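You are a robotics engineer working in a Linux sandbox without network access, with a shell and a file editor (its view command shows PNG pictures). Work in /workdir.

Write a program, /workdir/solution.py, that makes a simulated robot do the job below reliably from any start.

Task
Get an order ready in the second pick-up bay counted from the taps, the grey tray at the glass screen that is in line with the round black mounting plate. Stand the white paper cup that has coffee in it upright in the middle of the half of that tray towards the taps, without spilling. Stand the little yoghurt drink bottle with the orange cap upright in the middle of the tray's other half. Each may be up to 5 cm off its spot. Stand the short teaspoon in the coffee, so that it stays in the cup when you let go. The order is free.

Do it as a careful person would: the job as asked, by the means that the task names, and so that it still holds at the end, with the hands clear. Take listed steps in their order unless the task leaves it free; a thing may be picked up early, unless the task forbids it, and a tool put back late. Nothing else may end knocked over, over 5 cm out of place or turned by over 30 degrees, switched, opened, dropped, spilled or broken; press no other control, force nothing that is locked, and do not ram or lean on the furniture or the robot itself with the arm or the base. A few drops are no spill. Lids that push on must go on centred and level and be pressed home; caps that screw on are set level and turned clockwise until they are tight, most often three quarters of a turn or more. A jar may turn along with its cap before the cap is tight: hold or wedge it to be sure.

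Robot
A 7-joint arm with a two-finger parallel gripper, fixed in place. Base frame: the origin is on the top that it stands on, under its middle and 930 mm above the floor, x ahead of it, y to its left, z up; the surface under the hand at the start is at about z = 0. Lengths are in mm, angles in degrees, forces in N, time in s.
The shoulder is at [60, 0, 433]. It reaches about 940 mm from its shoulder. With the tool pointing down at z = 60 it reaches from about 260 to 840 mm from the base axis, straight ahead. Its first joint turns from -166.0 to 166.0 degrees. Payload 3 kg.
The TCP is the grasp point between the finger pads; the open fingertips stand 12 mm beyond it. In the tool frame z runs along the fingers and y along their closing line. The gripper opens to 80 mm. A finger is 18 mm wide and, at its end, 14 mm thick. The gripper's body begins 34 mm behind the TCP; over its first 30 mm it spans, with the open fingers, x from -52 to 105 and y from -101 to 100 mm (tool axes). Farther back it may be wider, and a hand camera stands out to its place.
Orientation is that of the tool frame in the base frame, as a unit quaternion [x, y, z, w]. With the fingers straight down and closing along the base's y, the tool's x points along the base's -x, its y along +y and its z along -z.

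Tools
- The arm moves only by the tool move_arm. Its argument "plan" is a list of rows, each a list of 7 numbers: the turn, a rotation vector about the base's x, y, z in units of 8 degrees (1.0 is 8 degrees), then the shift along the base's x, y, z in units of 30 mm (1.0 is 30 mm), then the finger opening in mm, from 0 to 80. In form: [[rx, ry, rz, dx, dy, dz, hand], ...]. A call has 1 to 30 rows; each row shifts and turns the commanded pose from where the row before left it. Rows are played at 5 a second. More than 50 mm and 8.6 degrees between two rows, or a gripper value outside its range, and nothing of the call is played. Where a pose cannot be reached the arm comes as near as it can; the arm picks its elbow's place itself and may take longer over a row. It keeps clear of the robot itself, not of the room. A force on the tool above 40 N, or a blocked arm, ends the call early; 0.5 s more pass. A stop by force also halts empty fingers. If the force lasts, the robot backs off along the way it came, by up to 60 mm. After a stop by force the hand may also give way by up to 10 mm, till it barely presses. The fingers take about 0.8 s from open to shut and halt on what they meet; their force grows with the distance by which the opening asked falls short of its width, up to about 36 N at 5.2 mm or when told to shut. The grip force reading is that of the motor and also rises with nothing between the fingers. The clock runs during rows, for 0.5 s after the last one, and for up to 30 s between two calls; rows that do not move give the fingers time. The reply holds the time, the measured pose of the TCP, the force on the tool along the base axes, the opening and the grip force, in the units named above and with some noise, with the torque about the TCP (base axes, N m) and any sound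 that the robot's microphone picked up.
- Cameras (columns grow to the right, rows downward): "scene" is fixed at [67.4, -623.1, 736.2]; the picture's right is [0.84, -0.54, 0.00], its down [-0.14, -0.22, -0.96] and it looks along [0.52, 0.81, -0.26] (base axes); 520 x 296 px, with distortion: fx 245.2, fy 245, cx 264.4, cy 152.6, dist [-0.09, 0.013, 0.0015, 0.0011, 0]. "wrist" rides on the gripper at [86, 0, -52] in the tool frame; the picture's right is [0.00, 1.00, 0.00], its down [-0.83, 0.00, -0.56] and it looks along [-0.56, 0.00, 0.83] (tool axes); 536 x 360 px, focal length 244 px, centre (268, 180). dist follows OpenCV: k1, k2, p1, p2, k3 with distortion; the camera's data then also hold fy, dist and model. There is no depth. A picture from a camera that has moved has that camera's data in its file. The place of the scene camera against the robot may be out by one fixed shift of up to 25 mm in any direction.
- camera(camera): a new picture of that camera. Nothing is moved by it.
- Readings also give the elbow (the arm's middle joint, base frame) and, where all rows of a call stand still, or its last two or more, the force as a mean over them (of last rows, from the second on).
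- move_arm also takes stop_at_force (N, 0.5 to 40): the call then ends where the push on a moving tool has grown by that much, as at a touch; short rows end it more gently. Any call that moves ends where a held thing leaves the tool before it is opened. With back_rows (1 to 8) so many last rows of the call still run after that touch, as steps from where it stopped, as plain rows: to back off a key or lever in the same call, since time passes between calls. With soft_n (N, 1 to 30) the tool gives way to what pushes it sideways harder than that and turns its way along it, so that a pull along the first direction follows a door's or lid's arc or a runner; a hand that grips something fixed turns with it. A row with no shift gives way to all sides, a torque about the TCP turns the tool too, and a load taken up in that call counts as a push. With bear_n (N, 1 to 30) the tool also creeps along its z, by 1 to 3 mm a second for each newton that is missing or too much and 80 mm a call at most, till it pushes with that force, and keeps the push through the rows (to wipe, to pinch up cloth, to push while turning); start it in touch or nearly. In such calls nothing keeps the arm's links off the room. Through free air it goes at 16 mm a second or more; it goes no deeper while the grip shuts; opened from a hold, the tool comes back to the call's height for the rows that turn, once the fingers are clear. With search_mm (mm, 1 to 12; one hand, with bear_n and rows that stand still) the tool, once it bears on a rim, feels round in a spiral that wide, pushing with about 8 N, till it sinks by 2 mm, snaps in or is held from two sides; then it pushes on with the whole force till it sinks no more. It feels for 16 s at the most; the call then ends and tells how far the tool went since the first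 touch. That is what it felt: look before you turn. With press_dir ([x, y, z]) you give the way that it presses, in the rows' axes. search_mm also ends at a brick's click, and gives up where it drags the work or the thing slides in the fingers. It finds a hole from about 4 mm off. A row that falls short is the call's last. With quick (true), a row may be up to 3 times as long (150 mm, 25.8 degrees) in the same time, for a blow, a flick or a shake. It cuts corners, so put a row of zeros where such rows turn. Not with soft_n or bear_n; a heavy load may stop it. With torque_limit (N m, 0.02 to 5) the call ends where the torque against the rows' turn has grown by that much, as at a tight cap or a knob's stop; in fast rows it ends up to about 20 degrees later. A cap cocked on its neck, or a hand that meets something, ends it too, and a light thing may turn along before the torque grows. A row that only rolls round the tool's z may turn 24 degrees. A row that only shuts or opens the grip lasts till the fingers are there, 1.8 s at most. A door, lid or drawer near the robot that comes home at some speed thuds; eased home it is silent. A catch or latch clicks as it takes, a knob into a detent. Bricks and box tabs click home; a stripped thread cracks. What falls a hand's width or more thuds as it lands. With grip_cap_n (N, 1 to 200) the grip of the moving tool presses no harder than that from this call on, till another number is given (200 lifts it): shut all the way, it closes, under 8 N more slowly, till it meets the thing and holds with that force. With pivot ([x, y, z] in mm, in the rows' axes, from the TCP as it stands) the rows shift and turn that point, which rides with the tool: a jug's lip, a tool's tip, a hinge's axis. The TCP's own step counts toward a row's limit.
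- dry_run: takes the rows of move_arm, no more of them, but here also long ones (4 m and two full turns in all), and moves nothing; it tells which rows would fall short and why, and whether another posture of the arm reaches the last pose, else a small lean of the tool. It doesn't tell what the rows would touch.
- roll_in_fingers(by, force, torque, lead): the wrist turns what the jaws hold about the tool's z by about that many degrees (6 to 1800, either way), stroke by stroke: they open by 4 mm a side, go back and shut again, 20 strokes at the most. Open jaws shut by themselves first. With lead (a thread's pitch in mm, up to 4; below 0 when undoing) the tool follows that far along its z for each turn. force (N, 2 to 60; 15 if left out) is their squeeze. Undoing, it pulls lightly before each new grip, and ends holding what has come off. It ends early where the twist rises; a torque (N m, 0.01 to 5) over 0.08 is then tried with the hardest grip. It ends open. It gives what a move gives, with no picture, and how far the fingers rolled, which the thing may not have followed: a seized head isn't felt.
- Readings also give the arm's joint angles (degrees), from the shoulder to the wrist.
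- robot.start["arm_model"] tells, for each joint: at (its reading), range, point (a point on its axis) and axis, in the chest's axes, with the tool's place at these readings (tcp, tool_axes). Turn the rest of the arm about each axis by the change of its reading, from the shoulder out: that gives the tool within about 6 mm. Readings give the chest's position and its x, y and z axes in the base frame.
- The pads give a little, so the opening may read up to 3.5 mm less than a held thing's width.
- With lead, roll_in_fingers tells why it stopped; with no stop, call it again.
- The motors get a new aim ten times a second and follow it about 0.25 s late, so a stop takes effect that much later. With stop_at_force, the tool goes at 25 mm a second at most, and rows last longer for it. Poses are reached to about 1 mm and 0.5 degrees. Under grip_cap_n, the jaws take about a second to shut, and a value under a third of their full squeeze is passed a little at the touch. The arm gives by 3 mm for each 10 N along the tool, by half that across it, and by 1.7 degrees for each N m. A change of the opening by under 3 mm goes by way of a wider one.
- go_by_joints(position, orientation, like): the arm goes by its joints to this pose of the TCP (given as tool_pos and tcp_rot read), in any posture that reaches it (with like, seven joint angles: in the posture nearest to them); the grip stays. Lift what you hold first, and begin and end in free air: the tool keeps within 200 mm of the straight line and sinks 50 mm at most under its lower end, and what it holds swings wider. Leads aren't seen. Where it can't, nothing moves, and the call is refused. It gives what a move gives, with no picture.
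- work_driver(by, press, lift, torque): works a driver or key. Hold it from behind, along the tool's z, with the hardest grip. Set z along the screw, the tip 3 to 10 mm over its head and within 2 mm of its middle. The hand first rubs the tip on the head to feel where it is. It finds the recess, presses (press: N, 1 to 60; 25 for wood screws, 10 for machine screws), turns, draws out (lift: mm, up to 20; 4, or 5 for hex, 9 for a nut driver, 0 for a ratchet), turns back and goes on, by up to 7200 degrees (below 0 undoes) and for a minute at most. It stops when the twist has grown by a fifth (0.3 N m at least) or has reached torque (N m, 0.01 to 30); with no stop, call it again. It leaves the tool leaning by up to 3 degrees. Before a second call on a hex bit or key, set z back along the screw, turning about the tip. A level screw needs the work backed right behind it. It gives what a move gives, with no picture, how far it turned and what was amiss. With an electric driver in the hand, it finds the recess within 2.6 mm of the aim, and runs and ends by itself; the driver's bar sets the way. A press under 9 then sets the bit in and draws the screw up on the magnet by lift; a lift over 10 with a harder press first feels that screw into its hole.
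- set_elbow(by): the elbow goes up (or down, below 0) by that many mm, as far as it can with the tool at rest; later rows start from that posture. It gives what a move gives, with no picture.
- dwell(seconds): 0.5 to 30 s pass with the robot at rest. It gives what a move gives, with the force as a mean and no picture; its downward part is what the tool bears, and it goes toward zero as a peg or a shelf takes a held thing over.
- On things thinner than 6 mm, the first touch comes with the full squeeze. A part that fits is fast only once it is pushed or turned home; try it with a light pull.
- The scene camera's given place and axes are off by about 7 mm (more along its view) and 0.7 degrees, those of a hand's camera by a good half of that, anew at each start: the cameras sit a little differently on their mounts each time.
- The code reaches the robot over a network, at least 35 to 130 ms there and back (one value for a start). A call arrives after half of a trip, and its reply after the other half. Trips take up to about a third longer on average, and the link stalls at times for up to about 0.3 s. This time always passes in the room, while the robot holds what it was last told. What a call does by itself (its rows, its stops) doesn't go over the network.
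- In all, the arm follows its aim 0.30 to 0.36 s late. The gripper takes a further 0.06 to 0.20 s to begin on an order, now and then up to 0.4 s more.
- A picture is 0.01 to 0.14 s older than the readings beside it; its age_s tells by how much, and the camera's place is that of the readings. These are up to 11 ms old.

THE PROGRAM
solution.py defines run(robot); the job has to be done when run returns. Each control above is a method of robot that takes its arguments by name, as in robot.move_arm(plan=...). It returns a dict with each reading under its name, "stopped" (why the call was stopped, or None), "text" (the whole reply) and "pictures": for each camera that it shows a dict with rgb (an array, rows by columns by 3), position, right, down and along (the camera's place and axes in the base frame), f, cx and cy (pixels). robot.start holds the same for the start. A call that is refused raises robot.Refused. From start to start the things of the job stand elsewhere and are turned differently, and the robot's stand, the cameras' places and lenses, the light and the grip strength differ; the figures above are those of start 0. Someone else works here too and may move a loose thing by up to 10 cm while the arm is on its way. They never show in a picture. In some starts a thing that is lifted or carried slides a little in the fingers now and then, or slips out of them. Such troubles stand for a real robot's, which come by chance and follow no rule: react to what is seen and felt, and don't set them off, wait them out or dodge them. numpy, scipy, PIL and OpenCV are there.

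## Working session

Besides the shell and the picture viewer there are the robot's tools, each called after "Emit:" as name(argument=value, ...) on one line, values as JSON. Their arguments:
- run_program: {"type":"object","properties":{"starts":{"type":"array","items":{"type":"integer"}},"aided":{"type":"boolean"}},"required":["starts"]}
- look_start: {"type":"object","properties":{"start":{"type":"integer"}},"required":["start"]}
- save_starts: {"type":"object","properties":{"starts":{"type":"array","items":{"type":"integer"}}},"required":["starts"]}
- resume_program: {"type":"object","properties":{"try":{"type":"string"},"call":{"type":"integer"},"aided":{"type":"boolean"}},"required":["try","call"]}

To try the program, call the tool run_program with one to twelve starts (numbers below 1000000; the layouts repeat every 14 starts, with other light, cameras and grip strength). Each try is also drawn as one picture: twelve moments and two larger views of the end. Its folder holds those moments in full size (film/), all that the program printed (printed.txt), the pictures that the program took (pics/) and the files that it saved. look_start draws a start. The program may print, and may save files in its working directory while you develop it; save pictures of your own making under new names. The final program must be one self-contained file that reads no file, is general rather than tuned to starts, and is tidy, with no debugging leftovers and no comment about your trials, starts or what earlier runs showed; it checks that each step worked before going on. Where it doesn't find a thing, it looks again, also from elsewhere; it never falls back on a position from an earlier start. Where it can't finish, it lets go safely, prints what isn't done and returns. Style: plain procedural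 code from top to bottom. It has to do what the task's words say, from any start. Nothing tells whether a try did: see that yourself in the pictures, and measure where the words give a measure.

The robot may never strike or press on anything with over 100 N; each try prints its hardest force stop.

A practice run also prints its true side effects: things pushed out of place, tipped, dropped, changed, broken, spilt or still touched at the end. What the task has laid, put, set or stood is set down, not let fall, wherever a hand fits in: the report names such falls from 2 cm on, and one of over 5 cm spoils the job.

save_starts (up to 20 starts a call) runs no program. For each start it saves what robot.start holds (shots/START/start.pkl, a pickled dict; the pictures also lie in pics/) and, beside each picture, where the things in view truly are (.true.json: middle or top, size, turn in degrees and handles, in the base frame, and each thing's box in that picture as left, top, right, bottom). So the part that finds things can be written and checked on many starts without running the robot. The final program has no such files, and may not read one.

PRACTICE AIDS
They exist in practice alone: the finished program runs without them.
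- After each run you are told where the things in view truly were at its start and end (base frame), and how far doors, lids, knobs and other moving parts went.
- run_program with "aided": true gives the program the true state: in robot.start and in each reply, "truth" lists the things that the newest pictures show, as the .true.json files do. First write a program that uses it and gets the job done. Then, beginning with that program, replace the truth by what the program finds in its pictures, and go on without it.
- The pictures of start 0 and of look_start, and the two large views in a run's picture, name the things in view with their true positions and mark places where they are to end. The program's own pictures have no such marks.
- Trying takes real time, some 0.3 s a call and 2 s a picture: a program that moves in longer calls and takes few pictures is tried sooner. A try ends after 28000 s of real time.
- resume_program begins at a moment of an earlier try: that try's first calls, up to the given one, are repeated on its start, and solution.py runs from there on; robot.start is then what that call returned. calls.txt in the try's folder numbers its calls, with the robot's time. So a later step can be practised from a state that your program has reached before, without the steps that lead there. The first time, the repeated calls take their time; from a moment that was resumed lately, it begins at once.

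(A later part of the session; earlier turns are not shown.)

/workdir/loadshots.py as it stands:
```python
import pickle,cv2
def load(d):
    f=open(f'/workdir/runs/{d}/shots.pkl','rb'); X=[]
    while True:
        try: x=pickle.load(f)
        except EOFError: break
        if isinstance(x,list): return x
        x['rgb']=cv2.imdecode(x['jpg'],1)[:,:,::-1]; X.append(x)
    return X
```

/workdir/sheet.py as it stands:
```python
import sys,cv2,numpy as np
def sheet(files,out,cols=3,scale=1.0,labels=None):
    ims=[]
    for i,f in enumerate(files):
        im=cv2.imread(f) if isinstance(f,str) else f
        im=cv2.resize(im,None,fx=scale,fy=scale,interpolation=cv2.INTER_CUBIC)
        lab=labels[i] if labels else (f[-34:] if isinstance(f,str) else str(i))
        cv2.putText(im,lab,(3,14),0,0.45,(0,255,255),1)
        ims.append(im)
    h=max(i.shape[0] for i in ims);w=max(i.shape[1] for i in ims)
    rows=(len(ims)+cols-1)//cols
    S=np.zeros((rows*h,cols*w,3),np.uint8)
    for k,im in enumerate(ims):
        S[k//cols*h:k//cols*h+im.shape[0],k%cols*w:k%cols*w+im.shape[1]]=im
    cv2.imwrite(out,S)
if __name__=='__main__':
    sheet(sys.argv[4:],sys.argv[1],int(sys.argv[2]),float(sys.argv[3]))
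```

```bash
cd /workdir; cat src/f_plan.py src/g_move.py src/h_look.py
```

```text
# ---------------------------------------------------------------- planning
#
# A track is a list of tool poses (position, axes) joined by straight moves, with a cost. Its legs tell
# for each move the finger opening, whether the load is in the hand, and how near the fingertips may
# come to what lies under them.

NO_LOAD = np.zeros((0, 4))


def make_track(poses, cost=0.0, load=NO_LOAD, **notes):
    return SimpleNamespace(poses=poses, cost=cost, load=load, **notes)


def leg_poses(tracks, k):
    """Closely spaced poses along the move to each track's pose k."""
    (p0, a0), (p1, a1) = ([np.array([track.poses[i][j] for track in tracks]) for j in (0, 1)]
                          for i in (max(k - 1, 0), k))
    twist = Rotation.from_matrix(a1 @ a0.swapaxes(1, 2)).as_rotvec()
    count = int(max(np.linalg.norm(p1 - p0, axis=1).max() / 18, np.linalg.norm(twist, axis=1).max() / 0.12)) + 1
    shares = np.arange(1, count + 1)[:, None, None] / count
    spins = Rotation.from_rotvec((shares * twist).reshape(-1, 3)).as_matrix().reshape(count, -1, 3, 3)
    return p0 + shares * (p1 - p0), spins @ a0


def clear_tracks(tracks, legs, field):
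    """The tracks along which the hand and its load touch nothing, the best first."""
    for track in tracks:
        track.room = 18.0
    for k, (gap, loaded, dip) in enumerate(legs):
        if not tracks:
            break
        positions, axes = leg_poses(tracks, k)
        room = balls_room(field, positions, axes, HAND_BALLS).min(0)
        fingers = balls_room(field, positions + dip * UP, axes, finger_balls(gap)).min(0)
        room = np.where(fingers < 3, 0, room)
        if loaded:
            room = np.minimum(room, balls_room(field, positions, axes, np.array([t.load for t in tracks])).min(0) + 2)
        for track, value in zip(tracks, room):
            track.room = min(track.room, value)
        tracks = [track for track in tracks if track.room >= 4]
    return sorted(tracks, key=lambda track: track.cost - track.room)


def reachable(tracks, k, field):
    """The tracks whose pose k the arm can take."""
    if not tracks:
        return []
    which, joints = postures(*(np.array([track.poses[k][j] for track in tracks]) for j in (0, 1)), 40)
    return [tracks[i] for i in np.unique(which[arm_room(field, joints) > 0])]


def rate_arm(tracks, joints, field):
    """Follow each track from its posture; gives a merit, which is -inf where the arm cannot."""
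    room, slack, strain = (np.full(len(tracks), value) for value in (35.0, 18.0, 0.0))
    for k in range(len(tracks[0].poses)):
        for positions, axes in zip(*leg_poses(tracks, k)):
            before = joints
            joints, miss = steer(joints, positions, axes, 3)
            room = np.minimum(room, arm_room(field, joints))
            slack = np.minimum(slack, np.minimum(joint_slack(joints), (joints[:, 3] - 15) / 1.5))
            strain = np.maximum(strain, np.maximum(abs(joints - before).max(1), 8 * miss))
    merit = 0.5 * room + 0.8 * slack - 0.7 * np.maximum(strain - 8, 0)
    return np.where((room > 0) & (slack > 1.5) & (strain < 20), merit, -np.inf)


def best_track(tracks, legs, field):
    """The best of the tracks, with the posture to begin it in, or None."""
    tracks, best, top = clear_tracks(tracks, legs, field), None, -np.inf
    for first in range(0, min(len(tracks), 600), 40):
        batch = tracks[first:first + 40]
        if top > batch[0].room - batch[0].cost + 26:
            break
        which, joints = postures(*(np.array([track.poses[0][j] for track in batch]) for j in (0, 1)), max(25, 400 // len(batch)))
        if len(which) == 0:
            continue
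        chosen = [batch[i] for i in which]
        merit = rate_arm(chosen, joints, field) + [track.room - track.cost for track in chosen]
        merit -= 0.02 * np.linalg.norm(joints - joints_now(), axis=1)
        if merit.max() > top:
            top, best = merit.max(), chosen[merit.argmax()]
            best.joints, best.merit = joints[merit.argmax()], top
    return best


def fits_from_here(track, legs, field):
    """Whether the arm can follow the track from its present pose and posture."""
    track.poses[0] = tool_pose()
    return bool(clear_tracks([track], legs, field)) and rate_arm([track], joints_now()[None], field)[0] > -np.inf


def posture_room(field, joints, balls):
    positions, axes, _, _ = forward(joints)
    return np.minimum(balls_room(field, positions, axes, balls), arm_room(field, joints))


def joint_route(goal, field, balls):
    """Postures that lead to the goal by straight joint moves with room to spare, or None."""
    start = joints_now()
    ends = np.array([start, goal])
    end_room = posture_room(field, ends, balls)

    def cost(a, b):
        a, b = np.broadcast_arrays(a, b)
        span = np.linalg.norm(b - a, axis=1)
        way = a + np.linspace(0, 1, int(abs(b - a)[:, :6].max() / 3) + 8)[:, None, None] * (b - a)
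        room = posture_room(field, way, balls)
        least = (end_room - 5 + 0.4 * np.linalg.norm(way[..., None, :] - ends, axis=-1)).min(-1)
        tight = np.maximum(40 - room, 0).mean(0)
        return np.where((room >= np.minimum(least, 15)).all(0), span * (1 + tight / 12), np.inf)

    direct = cost(start[None], goal[None])[0]
    if direct < 1.3 * np.linalg.norm(goal - start) + 10:
        return [goal]
    shares = np.clip(S.random.uniform(-0.2, 1.2, (500, 1)), 0, 1)
    vias = start + shares * (goal - start) + S.random.normal(size=(500, 7)) * S.random.uniform(4, 35, (500, 1))
    vias = vias[(joint_slack(vias) > 5) & (vias[:, 3] < 155) & (posture_room(field, vias, balls) > 20)]
    options = [(direct, [goal])]
    if len(vias):
        out, back = cost(start, vias), cost(vias, goal)
        options.append(((out + back).min(), [vias[(out + back).argmin()], goal]))
        first, second = (pick.ravel() for pick in np.meshgrid(np.argsort(out)[:60:3], np.argsort(back)[:60:3]))
        total = out[first] + cost(vias[first], vias[second]) + back[second] + 15
        options.append((total.min(), [vias[first[total.argmin()]], vias[second[total.argmin()]], goal]))
    total, route = min(options, key=lambda option: option[0])
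    return route if total < np.inf else None


# ---------------------------------------------------------------- moving

def play(rows, **options):
    """Play rows of (turn in degrees, shift in mm), given along the base's axes."""
    plan = [[float(v) for v in (*row[:3] / 8, *row[3:] / 30, S.gap)] for row in rows]
    S.reply = S.robot.move_arm(plan=plan, **options)
    return S.reply["stopped"]


def set_fingers(gap):
    S.gap = gap
    play(np.zeros((3, 6)))


def glide(position, axes, pace=30.0, **options):
    """Move in a straight line, at most pace mm a row, easing in and out; gives why it stopped, or None."""
    goal_position, goal_axes = to_base(position, axes)
    while True:
        twist = (Rotation.from_matrix(goal_axes) * Rotation.from_quat(S.reply["tcp_rot"]).inv()).as_rotvec()
        move = np.append(np.degrees(twist), goal_position - S.reply["tool_pos"])
        count = int(max(np.linalg.norm(move[3:]) / pace, np.linalg.norm(move[:3]) / min(pace / 4, 7))) + 1
        calls = (count + 25) // 26
        steps = np.arange(1, -(-count // calls) + (4 if pace > 5 else 1))
        shares = np.minimum(np.minimum(steps, steps[::-1]), 4 if pace > 5 else 1)
        stopped = play(np.outer(np.append(shares / shares.sum() / calls, 0), move), **options)
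        if stopped or calls == 1:
            return stopped


def move_to(position, axes, pace=30.0, **options):
    """A straight move that has to arrive."""
    for _ in range(3):
        stopped = glide(position, axes, pace, **options)
        if stopped:
            raise Trouble(f"a move was stopped ({stopped})")
        miss = np.linalg.norm(tool_pose()[0] - position)
        if miss < 1.5:
            return
    if miss > 5:
        raise Trouble("the arm fell short of its aim")


def feel_down(depth, force):
    """Go down slowly until something is touched; tells whether it was."""
    position, axes = tool_pose()
    return bool(glide(position - depth * UP, axes, 1.3, stop_at_force=force))


def travel(goal, load=NO_LOAD):
    """Go by the joints to a posture, above everything that stands loose on the counter."""
    field = room_with(S.things)
    add_solid(field, (-900, -1100, 0), (1000, 200, 105))
    balls = np.vstack([HAND_BALLS, finger_balls(S.gap), load])
    route = None
    for _ in range(40):
        route = route or joint_route(goal, field, balls) or joint_route(goal, field, balls)
        if route is None:
            raise Trouble("there is no clear way for the arm")
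        change = route[0] - joints_now()
        parts = int(abs(change / (30, 30, 40, 30, 45, 40, 70)).max()) + 1
        aim = joints_now() + change / parts
        position, axes = to_base(*forward(aim)[:2])
        S.reply = S.robot.go_by_joints(position=position.tolist(), like=aim.tolist(),
                                       orientation=Rotation.from_matrix(axes).as_quat().tolist())
        if S.reply["stopped"]:
            raise Trouble(f"a move was stopped ({S.reply['stopped']})")
        if parts == 1 and len(route) == 1:
            return
        astray = np.linalg.norm(forward(joints_now())[2] - forward(aim)[2], axis=1).max() > 15
        route = None if astray else route[parts == 1:]
    raise Trouble("the arm does not take the posture asked for")


def get_clear():
    """Feel the way out into free air, if the hand is low or near something."""
    field = room_with(S.things)
    balls = np.vstack([HAND_BALLS, finger_balls(S.gap)])
    position, axes = tool_pose()
    if position[2] > 135 and posture_room(field, joints_now(), balls) > 20:
        return
    rise = max(170 - position[2], 0)
    shifts = np.vstack([ring(out, rise + up, 12) for out in (60, 120) for up in (0, 60)]
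                       + [ring(0, rise + up, 1) for up in (0, 100, 260)])
    joints, rooms = np.tile(joints_now(), (len(shifts), 1)), []
    for share in np.linspace(0.1, 1, 10):
        joints, miss = steer(joints, position + share * shifts, axes, 3)
        rooms.append(np.minimum(posture_room(field, joints, balls), 35) - 10 * miss)
    merit = np.mean(rooms, 0) + 2 * np.min(rooms, 0) + rooms[-1] - 0.02 * np.linalg.norm(shifts, axis=1)
    if posture_room(S.room, joints_now(), balls) < -10:
        merit[:-1] = -np.inf
    move_to(position + shifts[merit.argmax()], axes, stop_at_force=10)


# ---------------------------------------------------------------- looking

FIRST_VIEWS = (((-60, -130), 140), ((230, -150), 85), ((620, -80), 30))
MORE_VIEWS = (((780, -70), 30), ((-260, -150), 140), ((120, -300), 70), ((0, -40), 90), ((430, -90), 30),
              ((-130, -340), 150), ((520, -380), 20), ((-450, -100), 150))


def view_from(target, heading, height=300.0, latitude=30):
    """Take a picture of a place from above, looking roughly towards heading; None if the arm cannot."""
    tracks = []
    for swing in np.arange(-latitude, latitude + 1, 15):
        for pitch in (-20, -10, 0, 12):
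            for higher in (0, 50):
                axes = tool_axes(heading + swing, pitch)
                rise = height + higher
                eye = np.append(target[:2], rise + 50) - level(heading + swing) * rise * np.tan(np.radians(pitch + 26))
                cost = abs(swing) / 10 + abs(pitch + 10) / 5 + higher / 15
                tracks.append(make_track([(eye - axes @ [86, 0, -52], axes)], cost))
    field = room_with(S.things)
    roomy = [track for track in tracks
             if balls_room(field, *track.poses[0], np.vstack([HAND_BALLS, finger_balls(80)])) > 35]
    track = best_track(roomy, [(80, False, 0)], field)
    if track is None:
        return None
    if S.gap != 80:
        set_fingers(80)
    travel(track.joints)
    return still_picture()


def still_picture():
    play(np.zeros((1, 6)))
    return snap()


def note_things(shots, names):
    """Look for these things all over the pictures, and keep the best sighting of each."""
    for name in names:
        sightings = []
        for shot in shots:
            eye = camera_pose(shot)[0]
            found = FINDERS[name](shot, eye, 650)
            if found:
                sightings.append((found[0] - np.linalg.norm(found[1][:3] - eye) / 2500, found[1]))
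        if sightings:
            S.things[name] = max(sightings, key=lambda sighting: sighting[0])[1]


def find_kiosk():
    """Find the kiosk's frame, check it from close by and note the things on the way."""
    shots = [prepare(S.robot.start["pictures"][camera], camera == "wrist") for camera in ("wrist", "scene")]
    for _ in range(3):
        kiosk, score, rival = match_kiosk(shots)
        if score > 65 and score > 1.2 * rival:
            S.kiosk, S.mount = kiosk, np.zeros(6)
            S.room = furnished_room()
            get_clear()
            close = []
            for target, heading in FIRST_VIEWS:
                close += filter(None, [view_from(target, heading)])
                share = fit_kiosk(close) if close else 0
                S.room = furnished_room()
                if share < 0.5:
                    break
            else:
                close += [shot for shot in shots if shot.wrist]
                fit_kiosk(close)
                S.room = furnished_room()
                note_things(close, FINDERS)
                return
        position, axes = tool_pose()
        position[2] = max(position[2], 660)
        move_to(position, axes, stop_at_force=10)
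        shots = [snap("scene")]
        for swing in (-70, 70, 0):
            move_to(position, turn("z", swing) @ axes)
            shots.append(snap())
    raise Trouble("the pick-up bays were not found")


def sight(name, shot):
    """Look for a thing round its last known place; tells whether it is in the picture."""
    found = FINDERS[name](shot, S.things[name][:3], 130)
    if found:
        S.things[name] = found[1]
    return bool(found)


def find_again(name):
    """Look for a thing round its last known place, then all over the counter."""
    if name in S.things:
        place = S.things[name]
        facing = np.degrees(np.arctan2(*(place[:3] - to_kiosk(np.zeros(3), np.eye(3))[0])[1::-1]))
        for swing in (0, 50, -50):
            shot = view_from(place, facing + swing, 280)
            if shot and sight(name, shot):
                return True
        del S.things[name]
    for target, heading in MORE_VIEWS + FIRST_VIEWS:
        shot = view_from(target, heading)
        if shot:
            note_things([shot], [other for other in FINDERS if other not in S.things])
        if name in S.things:
            return True
    return False
```

```bash
cd /workdir; cat src/i_carry.py src/j_spoon.py
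```

```text
# ---------------------------------------------------------------- picking up and setting down

SPOTS = {"cup": np.array([54.0, 0.0]), "bottle": np.array([-54.0, 0.0])}
AIMS = {"cup": np.array([52.0, -22.0]), "bottle": np.array([-54.0, -20.0])}  # leaves the hand room at the ledge
OPEN = {"cup": 40, "bottle": 60, "spoon": 28}
LET_GO = {"cup": 30, "bottle": 50, "spoon": 22}
HELD = {"cup": (1.0, 7.0), "bottle": (27.0, 40.0), "spoon": (2.5, 14.0)}
SHAPES = {  # balls in each thing's own frame
    "cup": np.vstack([np.c_[ring(24, 8, 8), [8] * 8], np.c_[ring(40, 103, 10), [8] * 10], [(0, 0, 55, 39)]]),
    "bottle": np.vstack([np.c_[ring(16, 8, 6), [8] * 6], [(0, 0, 42, 24), (0, 0, 72, 21)]]),
    "spoon": np.array([(x, 0, 7, 7) for x in (-64, -40, -15, 10, 32, 64)] + [(47, y, 7, 7) for y in (-8, 8)], float)}


def grip_pose(pose, grip):
    """The tool's pose for a grip on a thing; a grip is a tool pose in the thing's own frame."""
    spin = turn("z", pose[3])
    return pose[:3] + spin @ grip.position, spin @ grip.axes


def make_grip(name, position, axes, cost, aside=0, **notes):
    load = np.c_[(SHAPES[name][:, :3] - position) @ axes, SHAPES[name][:, 3]]
    return SimpleNamespace(position=np.asarray(position, float), axes=axes, cost=cost, load=load, aside=aside,
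                           **notes)


def carrying_grips(name):
    """The cup is pinched at its rim, the bottle held by its cap, the spoon in its middle."""
    grips = []
    if name == "spoon":
        for heading, pitch, along in np.array(np.meshgrid((0, 180), (0, 15, -15, 28), (-5, -25))).reshape(3, -1).T:
            tips = 12 * np.cos(np.radians(pitch)) + 9 * abs(np.sin(np.radians(pitch)))
            grips.append(make_grip(name, (along, 0, tips), tool_axes(heading, pitch),
                                   abs(pitch) / 8 + abs(along) / 8, heading=heading))
        return grips
    for heading in range(0, 360, 10):
        if name == "bottle":
            grips += [make_grip(name, (0, 0, 99), tool_axes(heading, pitch), abs(pitch - 32) / 6, heading=heading)
                      for pitch in (0, 15, 25, 35, 44, 52, 60)]
            continue
        for side in (1, -1):
            for pitch, height, cost in ((0, 97, 3), (15, 97, 1), (25, 97, 0), (32, 97, 0), (38, 99, 2), (43, 101.5, 5)):
                axes = turn("z", heading) @ turn("x", 7 * side) @ tool_axes(0, pitch)
                grips.append(make_grip(name, 41.5 * level(heading - 90 * side) + height * UP, axes, cost,
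                                       heading=heading))
    return grips


def way_in(position, axes, aside=0):
    """The poses to look from, to begin the last approach from, and to grip at."""
    look = position - 110 * axes[:, 2] + (-aside, aside / 6, 50)
    raised = axes @ turn("y", max(np.degrees(np.arcsin(-axes[2, 0])) - 28, 0))
    return [(look, raised), (position - 45 * axes[:, 2], axes), (position, axes)]


def legs_in(name):
    return [(OPEN[name], False, 0)] * 2 + [(OPEN[name], False, 14 if name == "spoon" else 0)]


def carry_legs(name):
    dip, width = (14 if name == "spoon" else 0), HELD[name][1]
    return (legs_in(name) + [(width, False, dip)] + [(width, True, 0)] * 3
            + [(width, False, dip), (LET_GO[name], False, dip), (LET_GO[name], False, 0)])


def carry_track(name, grip, goal, way):
    """Pick the thing up, carry it low and level by two corners, and set it down at goal."""
    start = S.things[name]
    spin = (goal[3] - start[3] + 180) % 360 - 180
    height = max(start[2], goal[2]) + way.lift
    corners = ((start, 0), (way.first, way.turned), (way.second, 1), (goal, 1))
    poses = way_in(*grip_pose(start, grip), grip.aside)
    poses += [grip_pose(np.array([*place[:2], height, start[3] + share * spin]), grip) for place, share in corners]
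    poses += way_in(*grip_pose(goal, grip))[::-1]
    failures = sum(np.linalg.norm(poses[0][0] - place) < 40 for place in S.failed_from)
    return make_track(poses, grip.cost + way.cost + abs(spin) / 25 + 8 * failures, grip.load,
                      grip=grip, goal=goal, way=way)


def carry_ways(name, goal, field):
    """A few ways along which the thing itself passes, the low and short ones first."""
    start, ways = S.things[name], []
    shape = SHAPES[name] if name != "spoon" else np.array([(0.0, 0, 7, 7)])
    for lift in (15, 24, 40, 135):
        for lane in {min(start[1], goal[1]), (start[1] + goal[1]) / 2, -70, -100, -125, -150, -175, -350}:
            for lead in (0, 0.25, 0.5):
                corners = np.array([start[:2], (start[0] + lead * (goal[0] - start[0]), lane), (goal[0], lane), goal[:2]])
                line = np.vstack([np.linspace(a, b, 30) for a, b in zip(corners, corners[1:])])
                line = np.c_[line, np.full(len(line), max(start[2], goal[2]) + lift)]
                room = min(balls_room(field, line, np.eye(3), shape).min(), 12)
                length = np.linalg.norm(np.diff(corners, axis=0), axis=1).sum()
                cost = (lift - 15) / 3 + length / 150 + max(lane + 100, 0) / 30
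                if room > 4:
                    ways.append((cost - room, cost, lift, lane, corners))
    best = {}
    for _, cost, lift, lane, corners in sorted(ways, key=lambda way: way[0]):
        best.setdefault((lift, lane), (cost, lift, corners))
    return [SimpleNamespace(first=corners[1], second=corners[2], turned=turned, lift=lift, cost=cost + turned)
            for cost, lift, corners in list(best.values())[:4] for turned in (0, 1)]


def plan_carry(name, places, headings, moved=()):
    """The best way to take a thing to one of the places, turned so that the hand or the spoon has a heading."""
    field = room_with(dict(without(name), **dict(moved)))
    grips = carrying_grips(name)
    if S.things[name][0] > 560:  # beside the taps there may be no room to look from straight behind
        grips += [SimpleNamespace(**{**vars(grip), "aside": 90, "cost": grip.cost + 2}) for grip in grips]
    picks = [make_track(way_in(*grip_pose(S.things[name], grip), grip.aside), grip.cost, grip=grip) for grip in grips]
    picks = reachable(reachable(clear_tracks(picks, legs_in(name), field), 2, field), 0, field)
    tracks = []
    for place, wanted in zip(places, headings):
        goals = [(pick.grip, np.append(standing(place), heading - (name != "spoon") * pick.grip.heading))
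                 for pick in picks for heading in wanted]
        ends = [make_track(way_in(*grip_pose(goal, grip)), grip=grip, goal=goal) for grip, goal in goals]
        ends = clear_tracks(ends, legs_in(name), field)
        ways = carry_ways(name, standing(place), field) if ends else []
        tracks += [carry_track(name, end.grip, end.goal, way) for end in ends for way in ways]
    return best_track(tracks, carry_legs(name), field)


def holding(name):
    return S.gap == 0 and HELD[name][0] < S.reply["finger_gap"] < HELD[name][1]


def unmoved(name, before, leeway, shot=None):
    """Whether a thing is still as before; a change along the shot's line of sight counts for less."""
    change = S.things[name] - before
    if shot and name != "spoon":
        ray = unit(before[:3] + BOTTLE_TOP * UP - camera_pose(shot)[0])
        change[:3] -= 0.75 * (change[:3] @ ray) * ray
    return np.linalg.norm(change[:2]) < leeway and abs((change[3] + 180) % 360 - 180) < 10


def go_and_look(name, track):
    """Go to the track's first pose and look at the thing; tells whether it is still where it was."""
    before, S.looked_from = S.things[name], track.poses[0][0]
    travel(track.joints)
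    if not sight(name, still_picture()):
        raise Trouble(f"the {name} is no longer where it was")
    return unmoved(name, before, 15)


def take(name, track, feel):
    """Reach for the thing, grip it and lift it to the track's fourth pose; False if it has moved meanwhile."""
    before, (position, axes) = S.things[name], track.poses[2]
    set_fingers(OPEN[name])
    move_to(*track.poses[1])
    shot = snap()
    if not (sight(name, shot) and unmoved(name, before, 7, shot)):
        move_to(*track.poses[0])
        if not sight(name, snap()):
            raise Trouble(f"the {name} is no longer where it was")
        if not unmoved(name, before, 5):
            return False
        move_to(*track.poses[1])
    if feel:
        move_to(position + 7 * UP, axes, stop_at_force=5)
        if not feel_down(14, 2.5) or tool_pose()[0][2] > position[2] + 6:
            raise Trouble(f"the fingers did not get down beside the {name}")
        glide(tool_pose()[0] + 0.7 * UP, axes, 1.0)
    else:
        move_to(position, axes, stop_at_force=4)
    set_fingers(0)
    if not holding(name):
        raise Trouble(f"the fingers missed the {name}")
    S.held, S.trail = name, [tool_pose()]
    carry_to(name, track.poses[3], 10)
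    return True


def carry_to(name, pose, pace):
    stopped = glide(*pose, pace)
    if not holding(name):
        raise Trouble(f"the {name} slipped out of the fingers")
    if stopped or np.linalg.norm(tool_pose()[0] - pose[0]) > 12:
        raise Trouble(f"the {name} could not be carried on ({stopped})")
    S.trail.append(pose)


def let_go(name):
    set_fingers(LET_GO[name])
    S.held = None
    look, back, _ = way_in(*tool_pose())
    move_to(*back, 10)
    move_to(*look)
    set_fingers(80)


def set_down(name, position, axes):
    """Lower the thing until it stands, let go and draw the hand back."""
    if not glide(position + 10 * UP, axes, 4.0, stop_at_force=3):
        feel_down(tool_pose()[0][2] - position[2] + 1.5, 2.5)
    if tool_pose()[0][2] > position[2] + 18:
        raise Trouble(f"something is in the way under the {name}")
    let_go(name)


def carry(name, track):
    """Carry a thing as planned, and look where it has come to stand."""
    if not go_and_look(name, track):
        return
    track = carry_track(name, track.grip, track.goal, track.way)
    if not fits_from_here(track, carry_legs(name), room_with(without(name))):
        return
    if not take(name, track, feel=name == "spoon"):
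        return
    for pose in track.poses[4:7]:
        carry_to(name, pose, 26)
    set_down(name, *track.poses[7])
    S.things[name] = track.goal * [1, 1, 1, name == "spoon"]
    if not sight(name, snap()):
        raise Trouble(f"the {name} is not to be seen where it was set down")


# ---------------------------------------------------------------- the spoon
#
# The spoon is first laid with its handle over the rim of the mounting plate. There the fingers get a deep
# grip on the handle's end with the hand leaning far over, so that the spoon hangs nearly upright once the
# hand leans the other way.

STEEP_LEGS = legs_in("spoon") + [(10, False, 14), (10, True, 0)]
DIP_LEGS = [(10, False, 0), (10, False, 25), (LET_GO["spoon"], False, 25), (LET_GO["spoon"], False, 0)]
PINCH, BOWL_TIP = np.array([-55.0, 0.0, 0.0]), np.array([70.0, 0.0, 11.0])  # as it lies over the rim


def overhangs(pose):
    """Whether the spoon lies on the plate with enough of its handle over the rim."""
    on_plate = ground(pose[:3] + np.arange(-70, 70)[:, None] * level(pose[3])) == PLATE_TOP
    return 29 < on_plate.argmax() < 58 and on_plate[-1]


def steep_tracks(pose, cost=0.0):
    tracks = []
    for lean, price in ((50, 0), (45, 1), (40, 3), (35, 6)):
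        grip = make_grip("spoon", PINCH + 5 * UP, tool_axes(180, -lean), price, lean=lean)
        look, near, (position, axes) = way_in(*grip_pose(pose, grip))
        tracks.append(make_track([look, near, (position, axes), (position + 25 * UP, axes), (position + 125 * UP, axes)],
                                 cost + grip.cost, grip.load, grip=grip, pose=pose))
    return tracks


def plan_dip(grip):
    """The best way to lower the spoon into the cup, its handle leaning a little towards the glass."""
    pinch, tip = (np.array([PINCH, BOWL_TIP]) - grip.position) @ grip.axes
    slant = np.degrees(np.arctan2(*(tip - pinch)[::-2]))
    load = np.c_[np.linspace(pinch, tip, 11)[[0, 2, 4, 6, 8, 9]], [8, 8, 8, 8, 14, 14]]
    tracks = []
    for heading in (90, 80, 100, 65, 115):
        for pitch in range(15, 56, 4):
            lean = 90 - slant - pitch
            for offset in (12, 4):
                axes = tool_axes(heading, pitch)
                position = S.things["cup"][:3] - np.clip(lean, -offset, offset) * level(heading) + 7 * UP - axes @ tip
                look, back, _ = way_in(position, axes)
                if -8 < lean < 24:
                    tracks.append(make_track([(position + 135 * UP, axes), (position, axes), back, look],
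                                             abs(lean - 13) / 2 + abs(heading - 90) / 10 + (12 - offset) / 8, load))
    return best_track(tracks, DIP_LEGS, room_with(without("spoon")))


def plan_steep():
    tracks = steep_tracks(S.things["spoon"])
    field = room_with(without("spoon"))
    while track := best_track(tracks, STEEP_LEGS, field):
        if plan_dip(track.grip):
            return track
        tracks = [other for other in tracks if other.grip is not track.grip]
    return None


def plan_overhang():
    """A way to lay the spoon over the plate's rim, where the leaning hand gets at it with the tray filled."""
    start, tracks = S.things["spoon"], []
    field = room_with({name: S.things[name] if on_its_spot(name) else np.append(standing(aim), 0)
                       for name, aim in AIMS.items()})
    for outward in range(-15, 180, 8):
        pose = np.append(standing(PLATE + (PLATE_RADIUS - 30) * level(outward)[:2]), outward + 180)
        change = abs((pose[3] - start[3] + 180) % 360 - 180)
        tracks.append(steep_tracks(pose, np.hypot(*(pose - start)[:2]) / 60 + change / 40)[1])
    tracks = [track for track in clear_tracks(tracks, STEEP_LEGS, field) if track.room > 10]
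    for track in tracks:
        if best_track([track], STEEP_LEGS, field) and (carrying := plan_carry("spoon", [track.pose], [track.pose[3:]])):
            return carrying
    return None


def dip_spoon(dip):
    """Lower the spoon into the cup until it stands on the bottom."""
    travel(dip.joints, dip.load)
    move_to(*dip.poses[0])
    snap()
    if not holding("spoon"):
        raise Trouble("the spoon slipped out of the fingers")
    position, axes = dip.poses[1]
    if not glide(position + 12 * UP, axes, 5.0, stop_at_force=2.5):
        feel_down(16, 2)
    snap()
    if not holding("spoon") or tool_pose()[0][2] > position[2] + 22:
        glide(*dip.poses[0], 10)
        raise Trouble("the spoon did not go down into the cup")


def stand_spoon(track):
    """Pick the spoon up as planned and stand it in the coffee."""
    if not go_and_look("spoon", track):
        return
    grip = track.grip
    track = next(other for other in steep_tracks(S.things["spoon"]) if other.grip.lean == grip.lean)
    if not fits_from_here(track, STEEP_LEGS, room_with(without("spoon"))) or not take("spoon", track, feel=False):
        return
    carry_to("spoon", track.poses[4], 20)
    snap()
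    posture, dip = joints_now(), plan_dip(grip)
    if dip is None:
        raise Trouble("there is no way to the cup with the spoon")
    try:
        dip_spoon(dip)
    except Trouble:
        if holding("spoon"):
            travel(posture, dip.load)
        raise
    let_go("spoon")
    del S.things["spoon"]
```

```bash
cd /workdir; cat src/k_main.py dev.py mkx.py x4.py sub.py view.py
```

```text
# ---------------------------------------------------------------- the job

def on_its_spot(name):
    return name in S.things and np.linalg.norm(S.things[name][:2] - SPOTS[name]) < 42


def left_to_do():
    return [name for name in ("bottle", "cup") if not on_its_spot(name)] + ([] if S.spoon_in else ["spoon"])


def plan_serving(name, moved=()):
    return plan_carry(name, [AIMS[name]], [range(60, 121, 10)], moved)


def plan_aside(name):
    """A way to stand the cup or the bottle in the open, from where it can be gripped anew."""
    places = np.array([(x, y) for x in (220, 290, 360, -220, -290) for y in (-50, -128)] + [(450, -128), (540, -128)])
    away = np.linalg.norm(places - S.things[name][:2], axis=1)
    crowded = [np.linalg.norm(places - pose[:2], axis=1) < 150 for pose in without(name).values()]
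    places = places[np.argsort(away + 500 * np.any([away < 70] + crowded, 0))[:5]]
    return plan_carry(name, places, [range(0, 360, 40)] * len(places))


def next_step():
    """Do the one thing that brings the order on best."""
    to_do = left_to_do()
    for S.subject in to_do:
        if S.subject not in S.things and not find_again(S.subject):
            raise Trouble(f"the {S.subject} was not found")
    waiting = [name for name in to_do if name != "spoon"]
    S.subject = "spoon"
    if "spoon" in to_do:
        ready = overhangs(S.things["spoon"])
        if ready and not waiting and (track := plan_steep()):
            return stand_spoon(track)
        if not (ready and waiting) and (track := plan_overhang()):
            return carry("spoon", track)
    plans = []
    for name in waiting:
        if track := plan_serving(name):
            later = [plan_serving(other, {name: track.goal}) for other in waiting if other != name]
            merit = track.merit + sum(other.merit if other else -200 for other in later)
            plans.append((merit + 5 * (name == "bottle"), name, track))
    if plans:
        _, S.subject, track = max(plans, key=lambda plan: plan[0])
        return carry(S.subject, track)
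    stuck = S.things[to_do[0]][:2]
    for S.subject in sorted(AIMS, key=lambda name: np.linalg.norm(S.things[name][:2] - stuck)):
        if track := plan_aside(S.subject):
            return carry(S.subject, track)
    raise Trouble("the hand does not get at what is left")


def inspect():
    """Look at the tray from above, to see what stands on it and whether the spoon is in the cup."""
    unseen, S.spoon_in = {name for name in AIMS if name in S.things}, False
    for heading, height in ((90, 280), (55, 240), (125, 240)):
        shot = view_from((10, -20), heading, height, 15)
        seen = {name for name in AIMS if shot and name in S.things and sight(name, shot)}
        unseen -= seen
        S.spoon_in = S.spoon_in or "cup" in seen and rim_notch(shot) > 0.38
        if S.spoon_in and not unseen:
            break
    if S.spoon_in:
        S.things.pop("spoon", None)
    for name in unseen:
        find_again(name)


def withdraw():
    """Put back what is held and draw the hand clear."""
    if S.held and holding(S.held):
        for pose in S.trail[:0:-1]:
            glide(*pose, 20)
        if holding(S.held):
            set_down(S.held, *S.trail[0])
    if S.held:
        S.things[S.held], S.held = np.append(standing(tool_pose()[0]), 0), None
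    if tool_pose()[0][2] < 150:
        if S.reply["finger_gap"] > 1:
            set_fingers(min(max(S.gap, S.reply["finger_gap"] + 16), 80))
        for pose in way_in(*tool_pose())[1::-1]:
            glide(*pose, 10, stop_at_force=10)
    get_clear()


def run(robot):
    S.robot, S.reply, S.gap = robot, robot.start, 80
    S.kiosk, S.mount, S.random = np.zeros(3), np.zeros(6), np.random.default_rng(0)
    S.things, S.subject, S.held, S.spoon_in = {}, "cup", None, False
    S.looked_from, S.failed_from = np.zeros(3), []
    try:
        find_kiosk()
    except (Trouble, robot.Refused) as trouble:
        print(f"Nothing is done: {trouble}.")
        return
    troubled = False
    for _ in range(30):
        try:
            if troubled:
                withdraw()
                if S.subject == "spoon" and on_its_spot("cup"):
                    inspect()
                if S.subject in left_to_do():
                    find_again(S.subject)
            troubled = False
            if left_to_do():
                next_step()
                if "spoon" not in S.things and all(on_its_spot(name) for name in AIMS):
                    inspect()
            if not left_to_do():
                print("The order is ready.")
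                return
        except (Trouble, robot.Refused) as trouble:
            print(f"Trouble: {trouble}.")
            troubled = True
            S.failed_from.append(S.looked_from)
            if len(S.failed_from) > 12:
                break
    try:
        withdraw()
    except (Trouble, robot.Refused) as trouble:
        print(f"Trouble: {trouble}.")
    print("Not done:", ", ".join(left_to_do()))
# ---- development only
import pickle as _pk, time as _tm, json as _js
np.set_printoptions(precision=0,suppress=True,linewidth=200)
_LOG=open('dev.txt','w'); _SHOTS=[]; _SF=open('shots.pkl','wb')
def _say(*a): print('%.0f'%S.reply['time_s'],*a,file=_LOG,flush=True)
def _wrap(name,before=None,after=None):
    f=globals()[name]
    def g(*a,**k):
        if before: before(*a,**k)
        r=f(*a,**k)
        if after: after(r,*a,**k)
        return r
    globals()[name]=g
def _tr(t): 
    if t is None: return None
    p,A=t.poses[min(2,len(t.poses)-1)]
    return 'room %.0f merit %.0f p %s head %.0f tilt %.0f q %s'%(t.room,getattr(t,'merit',0),p,np.degrees(np.arctan2(-A[1,0],-A[0,0])),np.degrees(np.arccos(min(-A[2,2],1))),getattr(t,'joints',None))+(' lift %d goal %s'%(t.way.lift,t.goal) if hasattr(t,'way') else '')
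def _snap(r,*a,**k):
    _SHOTS.append(dict(eye=r.eye,axes=r.axes,focal=r.focal,centre=r.centre,dist=r.dist,wrist=r.wrist,jpg=cv2.imencode('.jpg',r.rgb.astype(np.uint8)[:,:,::-1],[cv2.IMWRITE_JPEG_QUALITY,98,cv2.IMWRITE_JPEG_SAMPLING_FACTOR,cv2.IMWRITE_JPEG_SAMPLING_FACTOR_444])[1],truth=_T[0],reply={k:v for k,v in S.reply.items() if k not in('pictures','text','truth','arm_model')},kiosk=S.kiosk.copy(),mount=S.mount.copy(),things=dict(S.things),held=S.held))
    _pk.dump(_SHOTS[-1],_SF); _SF.flush(); _SHOTS[-1]=0; _say('snap',len(_SHOTS)-1)
_T=[None]
def snap(camera='wrist'):
    reply=S.robot.camera(camera=camera); _T[0]=reply.get('truth')
    return prepare(reply['pictures'][camera],camera=='wrist')
_wrap('snap',after=_snap)
_wrap('find_kiosk',after=lambda r:_say('kiosk',np.round(S.kiosk,1).tolist(),np.round(S.mount,1).tolist(),S.things))
_wrap('fit_kiosk',after=lambda r,s:_say('fit %.2f'%r))
_wrap('match_kiosk',after=lambda r,s:_say('match',r))
_wrap('carry',before=lambda n,t:_say('CARRY',n,_tr(t)))
_wrap('stand_spoon',before=lambda t:_say('STEEP',_tr(t)))
_wrap('plan_dip',after=lambda r,*a:_say('dip',a[0].lean,_tr(r)))
_wrap('sight',after=lambda r,n,s:_say('sight',n,r,S.things.get(n)))
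_wrap('fits_from_here',after=lambda r,*a:r or _say('does not fit from here'))
_wrap('feel_down',after=lambda r,*a:_say('feel',r,np.round(tool_pose()[0],1).tolist()))
_wrap('set_fingers',after=lambda r,g:g or _say('shut',S.reply['finger_gap'],S.reply['grasp_force'],tool_pose()[0]))
_wrap('carry_to',after=lambda r,*a:_say('  at',tool_pose()[0],S.reply['finger_gap'],S.reply['ft_force']))
_wrap('travel',after=lambda r,g,*a:_say('travel dq',abs(joints_now()-g).max().round(),S.reply['finger_gap']))
_wrap('play',after=lambda r,*a,**k:r and _say('STOP',r[:62],tool_pose()[0],S.reply['text'][-150:].replace('\n',' ') if 'force' not in r else ''))
_wrap('withdraw',before=lambda:_say('WITHDRAW',S.subject))
_wrap('rim_notch',after=lambda r,s:_say('notch %.2f'%r))
# mkx.py body.py rundir 'things-literal' : build solution with the kiosk fit of a dev run
import sys,pickle,build,re,os,numpy as np
body,d,things=sys.argv[1:4]
k,m=re.search(r'kiosk (\[.*?\]) (\[.*?\])',open(f'/workdir/runs/{d}/dev.txt').read()).groups()
s=int(d.split('start')[1])
st=pickle.load(open(f'/workdir/shots/{s if os.path.exists(f"/workdir/shots/{s}") else 7}/start.pkl','rb'))
am={k:np.asarray(v).tolist() for k,v in st['arm_model'].items()}
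pre=open('dev.py').read()+f"""
def restore(robot):
    S.robot,S.reply,S.gap,S.held,S.spoon_in=robot,robot.start,80,None,False
    S.looked_from,S.failed_from,S.subject=np.zeros(3),[],'cup'
    robot.start.setdefault('arm_model',{am!r})
    S.kiosk,S.mount,S.random=np.array({k}),np.array({m}),np.random.default_rng(0)
    S.things={{k:np.array(v,float) for k,v in {things}.items()}}
    S.room=furnished_room()
def true(name):
    for t in _T[0] or []:
        if name in t['name']:
            return to_kiosk(t['centre'],np.eye(3))[0].round(1).tolist(),'yaw %.0f'%((t['yaw']-S.kiosk[2])%360),'tilt',t.get('tilt'),t.get('foot_top_z')
"""
open('tmp/x.py','w').write(pre+open(body).read())
build.build(extra='tmp/x.py')
def run(robot):
    restore(robot); S.gap=0
    let_go('bottle')
    S.things['bottle']=np.array([239,-54,0,0.])
    tr=plan_carry('cup',[(540,-128)],[range(0,360,20)])
    carry('cup',tr)
    for c in range(12):
      try:
        tr=plan_carry('cup',[S.things['cup'][:2]],[range(60,121,20)])
        go_and_look('cup',tr)
        look,near,(p,A)=way_in(*grip_pose(S.things['cup'],tr.grip))
        set_fingers(40); move_to(*near); move_to(p,A,stop_at_force=4); set_fingers(0)
        out=[]
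        def rep(st): snap(); out.append('%s%.1f/%.1f'%('STOP ' if st else '',S.reply['finger_gap'],S.reply['ft_force'][2]))
        for d in ((0,0,36),(-70,0,36),(0,0,36),(-70,0,36),(0,0,36)):
            rep(glide(p+d,A,10 if len(out)==0 else 26))
            if S.reply['finger_gap']<.7: break
        print(c,'t %.0f'%S.reply['time_s'],'#%d'%len(_SHOTS),p.round(),' | '.join(out))
        if S.reply['finger_gap']<.7:
            let_go('cup')
        else:
            set_down('cup',p,A)
        if not sight('cup',snap()): print('fell'); return
      except Trouble as e: print(e); return
def sub(f,*pairs):
    t=open('/workdir/src/'+f).read()
    for a,b in zip(pairs[::2],pairs[1::2]):
        assert t.count(a)==1,(f,a,t.count(a)); t=t.replace(a,b)
    open('/workdir/src/'+f,'w').write(t)
import sys,pickle,numpy as np
from sheet import sheet
d=sys.argv[1]; X=__import__('loadshots').load(d)
idx=[int(a) for a in sys.argv[2:]] or range(len(X))
n=len(idx); cols=min(n,3 if n<=9 else 4); sheet([np.ascontiguousarray(X[i]['rgb'][:,:,::-1]) for i in idx],'tmp/a.png',cols,1.0 if n<=9 else .8,labels=[str(i) for i in idx])
```

```bash
cd /workdir; ls runs/025_start36 runs/024_start36; cat runs/025_start36/printed.txt; tail -25 runs/025_start36/dev.txt | cut -c1-200; tail -8 runs/025_start36/calls.txt | cut -c1-400
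```

```text
runs/024_start36:
calls.txt
dev.txt
film
film.png
pics
printed.txt
shots.pkl
solution.py

runs/025_start36:
calls.txt
dev.txt
film
film.png
pics
printed.txt
shots.pkl
solution.py
0 t 161 #9 [ 579. -133.   97.] 2.0/-2.8 | 2.0/-2.1 | 2.0/-3.5 | 2.0/-2.8 | 2.0/-2.6
1 t 202 #16 [ 579. -132.   97.] 2.1/-2.8 | 2.1/-2.3 | 2.1/-2.9 | 2.1/-2.6 | 2.1/-2.3
2 t 241 #23 [ 580. -132.   97.] 2.1/-2.4 | 2.1/-2.4 | 2.1/-2.9 | 2.1/-3.0 | 2.1/-2.2
3 t 278 #30 [ 581. -132.   97.] 3.4/-2.3 | 3.4/-2.0 | 3.4/-2.2 | 3.4/-3.0 | 3.4/-2.5
something is in the way under the cup
216 snap 16
216 sight cup True [ 539. -124.    0.    0.]
219 travel dq 4.0 80.0
220 snap 17
220 sight cup True [ 539. -124.    0.    0.]
230 shut 2.1 39.8 [ 580. -132.   96.]
232 snap 18
235 snap 19
237 snap 20
239 snap 21
241 snap 22
246 STOP stopped in row 10: the force on the tool changed by as much as [ 581. -132.   97.] 
246 feel True [580.7, -132.5, 96.8]
254 snap 23
254 sight cup True [ 541. -124.    0.    0.]
258 travel dq 4.0 80.1
259 snap 24
259 sight cup True [ 541. -125.    0.    0.]
267 shut 2.0 40.0 [ 581. -132.   98.]
270 snap 25
272 snap 26
274 snap 27
276 snap 28
278 snap 29
280 STOP stopped in row 6: the force on the tool changed by as much as  [ 581. -132.  121.] 
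162 271.9 s camera
163 274.2 s move_arm
164 274.2 s camera
165 276.3 s move_arm
166 276.4 s camera
167 278.5 s move_arm
168 278.6 s camera
169 280.3 s move_arm
```

```bash
cd /workdir; cat runs/020_start36/printed.txt | head -40; grep -v "travel dq\|snap\| fit " runs/020_start36/dev.txt | cut -c1-160 | head -50; nproc; free -g
```

```text
Trouble: the bottle slipped out of the fingers.
Trouble: the bottle was not found.
Trouble: the bottle was not found.
Trouble: the bottle was not found.
Trouble: the bottle was not found.
Trouble: the bottle was not found.
Trouble: the bottle was not found.
Trouble: the bottle was not found.
Trouble: the bottle was not found.
Trouble: the bottle was not found.
Trouble: the bottle was not found.
Trouble: the bottle was not found.
Trouble: the bottle was not found.
Not done: bottle, cup, spoon
0 match (array([467., 512., -45.]), np.float64(94.63563537597656), np.float64(51.547088623046875))
18 kiosk [469.7, 512.1, -44.9] [-1.4, 3.4, -6.7, 0.1, 0.1, 0.2] {'cup': array([ 704., -124.,    0.,    0.]), 'bottle': array([238., -55.,   0.,   0.]), 'spoon':
18 CARRY spoon room 17 merit 43 p [-166. -208.   12.] head -179 tilt 0 q [ 48.  23.  23. 136. -21.  25. -48.] lift 15 goal [-101. -261.   18.  309.]
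28 sight spoon True [-163. -209.    0.    0.]
34 sight spoon True [-163. -210.    0.    0.]
38 STOP stopped in row 7: the force on the tool changed by as much as  [-168. -210.   12.] 
38 feel True [-167.9, -209.6, 12.3]
41 shut 5.0 40.1 [-168. -210.   12.]
44   at [-167. -209.   46.] 5.0 [0.7, 0.3, -0.3]
46   at [-136. -261.   44.] 5.0 [0.3, -0.3, 0.1]
49   at [-104. -257.   46.] 5.0 [-0.4, 0.0, -0.2]
50   at [-104. -257.   45.] 5.0 [0.5, -0.4, -0.4]
54 feel False [-103.3, -256.9, 28.4]
55 STOP stopped in row 1: the force on the tool passed its limit at 40 [-103. -258.   28.] 
62 sight spoon True [-106. -256.   18.  309.]
62 CARRY bottle room 17 merit 37 p [238. -55.  99.] head 80 tilt 35 q [ 79.  25. -42. 132.  88.  13. -76.] lift 15 goal [-54. -20.   4.  20.]
77 sight bottle True [239. -54.   0.   0.]
81 sight bottle True [239. -53.   0.   0.]
85 shut 32.8 39.9 [240. -54. 100.]
87   at [239. -54. 117.] 32.0 [0.9, -0.2, -0.4]
89   at [ 164. -124.  118.] 32.2 [-0.4, 0.6, 0.1]
93 STOP stopped in row 13: the held thing left the tool; the commanded [ -53. -125.  118.] .0], [0.0, 0.0, 1.0]] stops so far: 1, the hardest at 40 N stopped in
93 WITHDRAW bottle
108 sight bottle False [ -53. -125.    0.    0.]
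111 sight bottle False [ -53. -125.    0.    0.]
116 sight bottle False [ -53. -125.    0.    0.]
249 WITHDRAW bottle
371 WITHDRAW bottle
518 WITHDRAW bottle
658 WITHDRAW bottle
800 WITHDRAW bottle
932 WITHDRAW bottle
1063 WITHDRAW bottle
1196 WITHDRAW bottle
1327 WITHDRAW bottle
1463 WITHDRAW bottle
1593 WITHDRAW bottle
1722 WITHDRAW bottle
2
               total        used        free      shared  buff/cache   available
Mem:               3           0           3           0           0           3
Swap:              0           0           0
```

```bash
cd /workdir; python3 view.py runs/025_start36 18 22 24 25 27 29 2>&1 || python3 view.py 025_start36 18 22 24 25 27 29; python3 - <<'E'
import loadshots,numpy as np
try: X=loadshots.load('runs/025_start36')
except Exception: X=loadshots.load('025_start36')
for i in (17,18,22,23,24,25,26,27,28,29):
    x=X[i]
    t=[t for t in (x['truth'] or []) if 'coffee' in t['name'] or 'cup' in t['name']]
    print(i,x['reply']['tool_pos'],x['reply']['finger_gap'],[(a['name'][:25],a['centre'],a.get('tilt')) for a in t][:2])
E
```

```text
Traceback (most recent call last):
  File "/workdir/view.py", line 3, in <module>
    d=sys.argv[1]; X=__import__('loadshots').load(d)
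                     ~~~~~~~~~~~~~~~~~~~~~~~~~~~~^^^
  File "/workdir/loadshots.py", line 3, in load
    f=open(f'/workdir/runs/{d}/shots.pkl','rb'); X=[]
FileNotFoundError: [Errno 2] No such file or directory: '/workdir/runs/runs/025_start36/shots.pkl'
17 [795.3, -1.2, 255.9] 80.0 []
18 [787.9, 9.0, 132.5] 2.1 []
22 [787.4, 10.5, 132.7] 2.1 []
23 [796.3, -1.9, 256.4] 80.1 []
24 [796.2, -3.0, 256.0] 80.1 []
25 [789.3, 7.6, 133.3] 3.4 []
26 [739.1, 58.2, 133.6] 3.4 []
27 [788.6, 8.8, 131.6] 3.4 []
28 [738.3, 58.9, 132.5] 3.4 []
29 [790.0, 7.9, 132.9] 3.4 []
```

View /workdir/tmp/a.png

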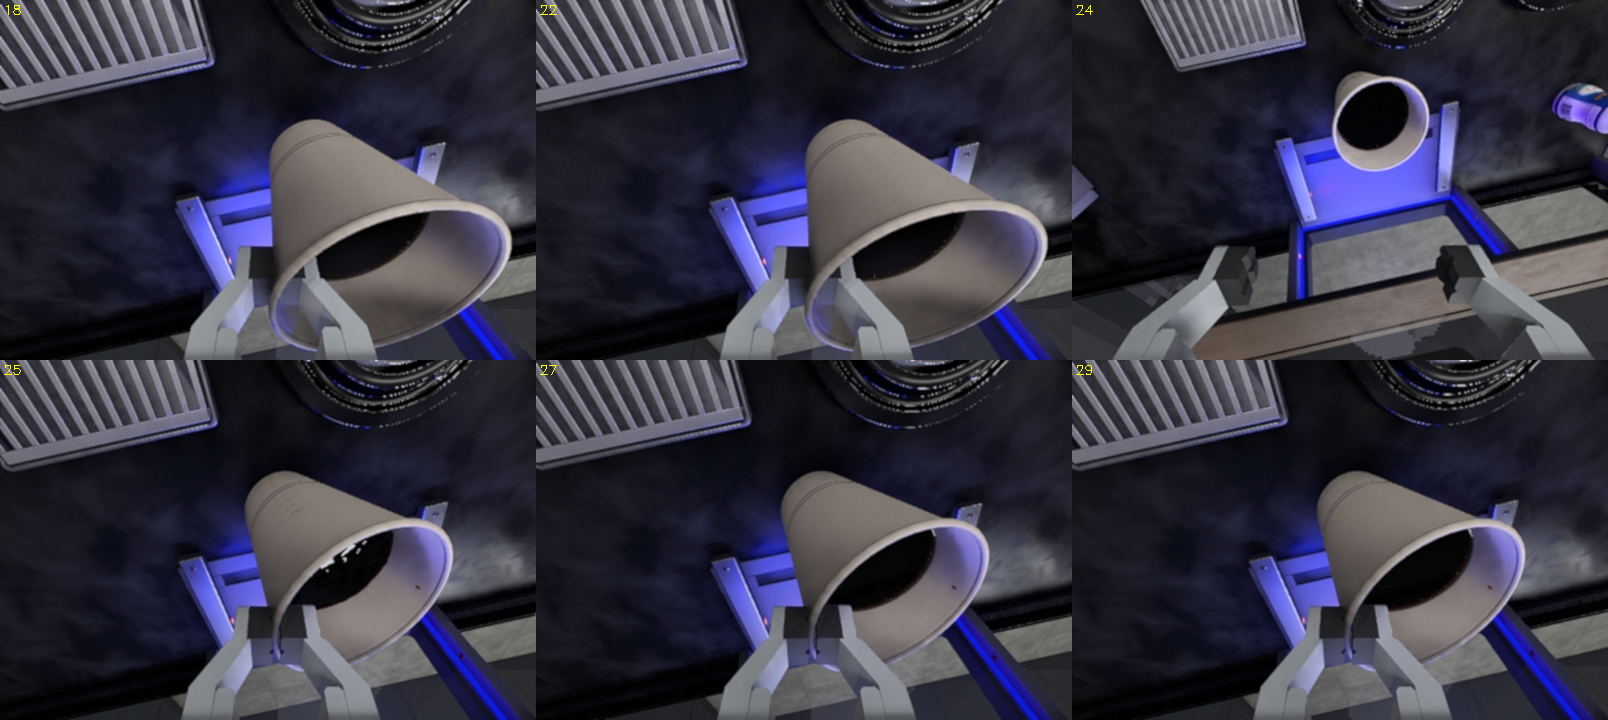

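```bash
cd /workdir; cat t10.py; for r in 019_start15 019_start16 020_start18 020_start20 020_start11 020_start7; do echo $r; grep "shut\|  at\|feel\|STOP\|CARRY" runs/$r/dev.txt | cut -c1-100 | awk '{ if ($2=="CARRY") printf "\n%s: ", $3; else if ($2=="shut") printf "%s |", $3; else if ($2=="at") { match($0,/\] [0-9.]+ \[/); printf " %s", substr($0,RSTART+2,RLENGTH-4)} else if ($2=="feel") printf " feel %s %s",$3,$6 }'; echo; done
```

```text
from off import *
from t9 import setup
def fake_carry(n,tr):
    LOG.append('%s->%s(%d/%d)'%(n[0],tr.goal[:2].round().astype(int),tr.room,tr.merit)); S.things[n]=tr.goal*[1,1,1,n=='spoon']
def fake_stand(tr):
    dp=plan_dip(tr.grip); LOG.append('DIP lean %d (%d/%d) (%d/%d)'%(tr.grip.lean,tr.room,tr.merit,dp.room,dp.merit)); S.spoon_in=True
sol.carry=fake_carry; sol.stand_spoon=fake_stand
def sim(k,change=None):
    global LOG
    LOG=[]; d=setup(k); S.room=furnished_room(); l=L[str(k%14)]; S.gap=80; S.failed_from=[]; S.spoon_in=False
    S.things={n:np.append(standing(l[n]),l['spoon_yaw'] if n=='spoon' else 0) for n in('cup','bottle','spoon')}
    if change: change()
    t=time.time()
    try:
        for i in range(9):
            if left_to_do(): next_step()
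    except Trouble as e: LOG.append('FAIL '+str(e))
    print(k,' '.join(LOG),'LEFT' if left_to_do() else '','%.0fs'%(time.time()-t),flush=True)
if __name__=='__main__':
    for k in map(int,sys.argv[1:]): sim(k)
019_start15

spoon:  feel True 12.4]5.8 | 5.8 5.6 5.6 5.5 feel False 29.3]
bottle: 32.6 | 32.6 32.6 32.6 32.6 feel True 104.2]
cup: 4.4 | 3.9 3.9 3.9 3.9 feel True 113.4]7.8 | 7.8 7.8 feel True 136.2]
019_start16

spoon: 
spoon:  feel True 14.1]6.4 | 6.4 6.4 6.4 6.3 feel False 30.4]
bottle: 33.1 | 33.1 33.1 33.1 33.1 feel True 102.5]
cup: 1.5 | 1.5 1.4 1.4 1.4 feel True 102.3]8.3 |8.0 | 8.0 8.0 feel True 135.7]
020_start18

spoon:  feel True 12.4]5.4 | 5.4 5.4 5.4 5.4 feel True 28.4]
bottle: 33.1 | 33.1 33.1 33.1 33.1 feel True 103.3]
cup: 4.4 | 3.5 3.5 3.5 3.5 feel True 109.3]8.1 | 8.1 8.1 feel True 136.7]
020_start20

spoon:  feel True 12.3]5.7 | 5.7 5.7 5.7 5.7 feel False 29.0]
bottle: 32.6 | 32.6 32.6 32.6 32.6 feel True 103.6]
cup: 2.4 | 2.4 2.4 2.4 2.4 feel True 102.4]8.6 | 8.6 8.6 feel True 134.9]
020_start11

spoon: 
spoon:  feel True 12.7]5.1 | 5.0 5.0 5.0 5.0 feel False 28.6]
bottle: 32.9 | 32.9 32.9 32.9 32.9 feel True 103.3]
cup: 2.2 | 2.2 2.2 2.2 2.2 feel True 101.6]7.8 | 7.8 7.8 feel True 138.1]
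020_start7

spoon:  feel True 14.1]5.7 | 5.7 5.7 5.7 5.7 feel False 30.8]
bottle: 33.0 | 33.0 33.0 33.0 33.0 feel True 103.2]
cup: 2.4 | 2.0 2.0 2.0 2.0 feel True 101.4]8.1 | 8.1 8.1 feel True 136.0]
```

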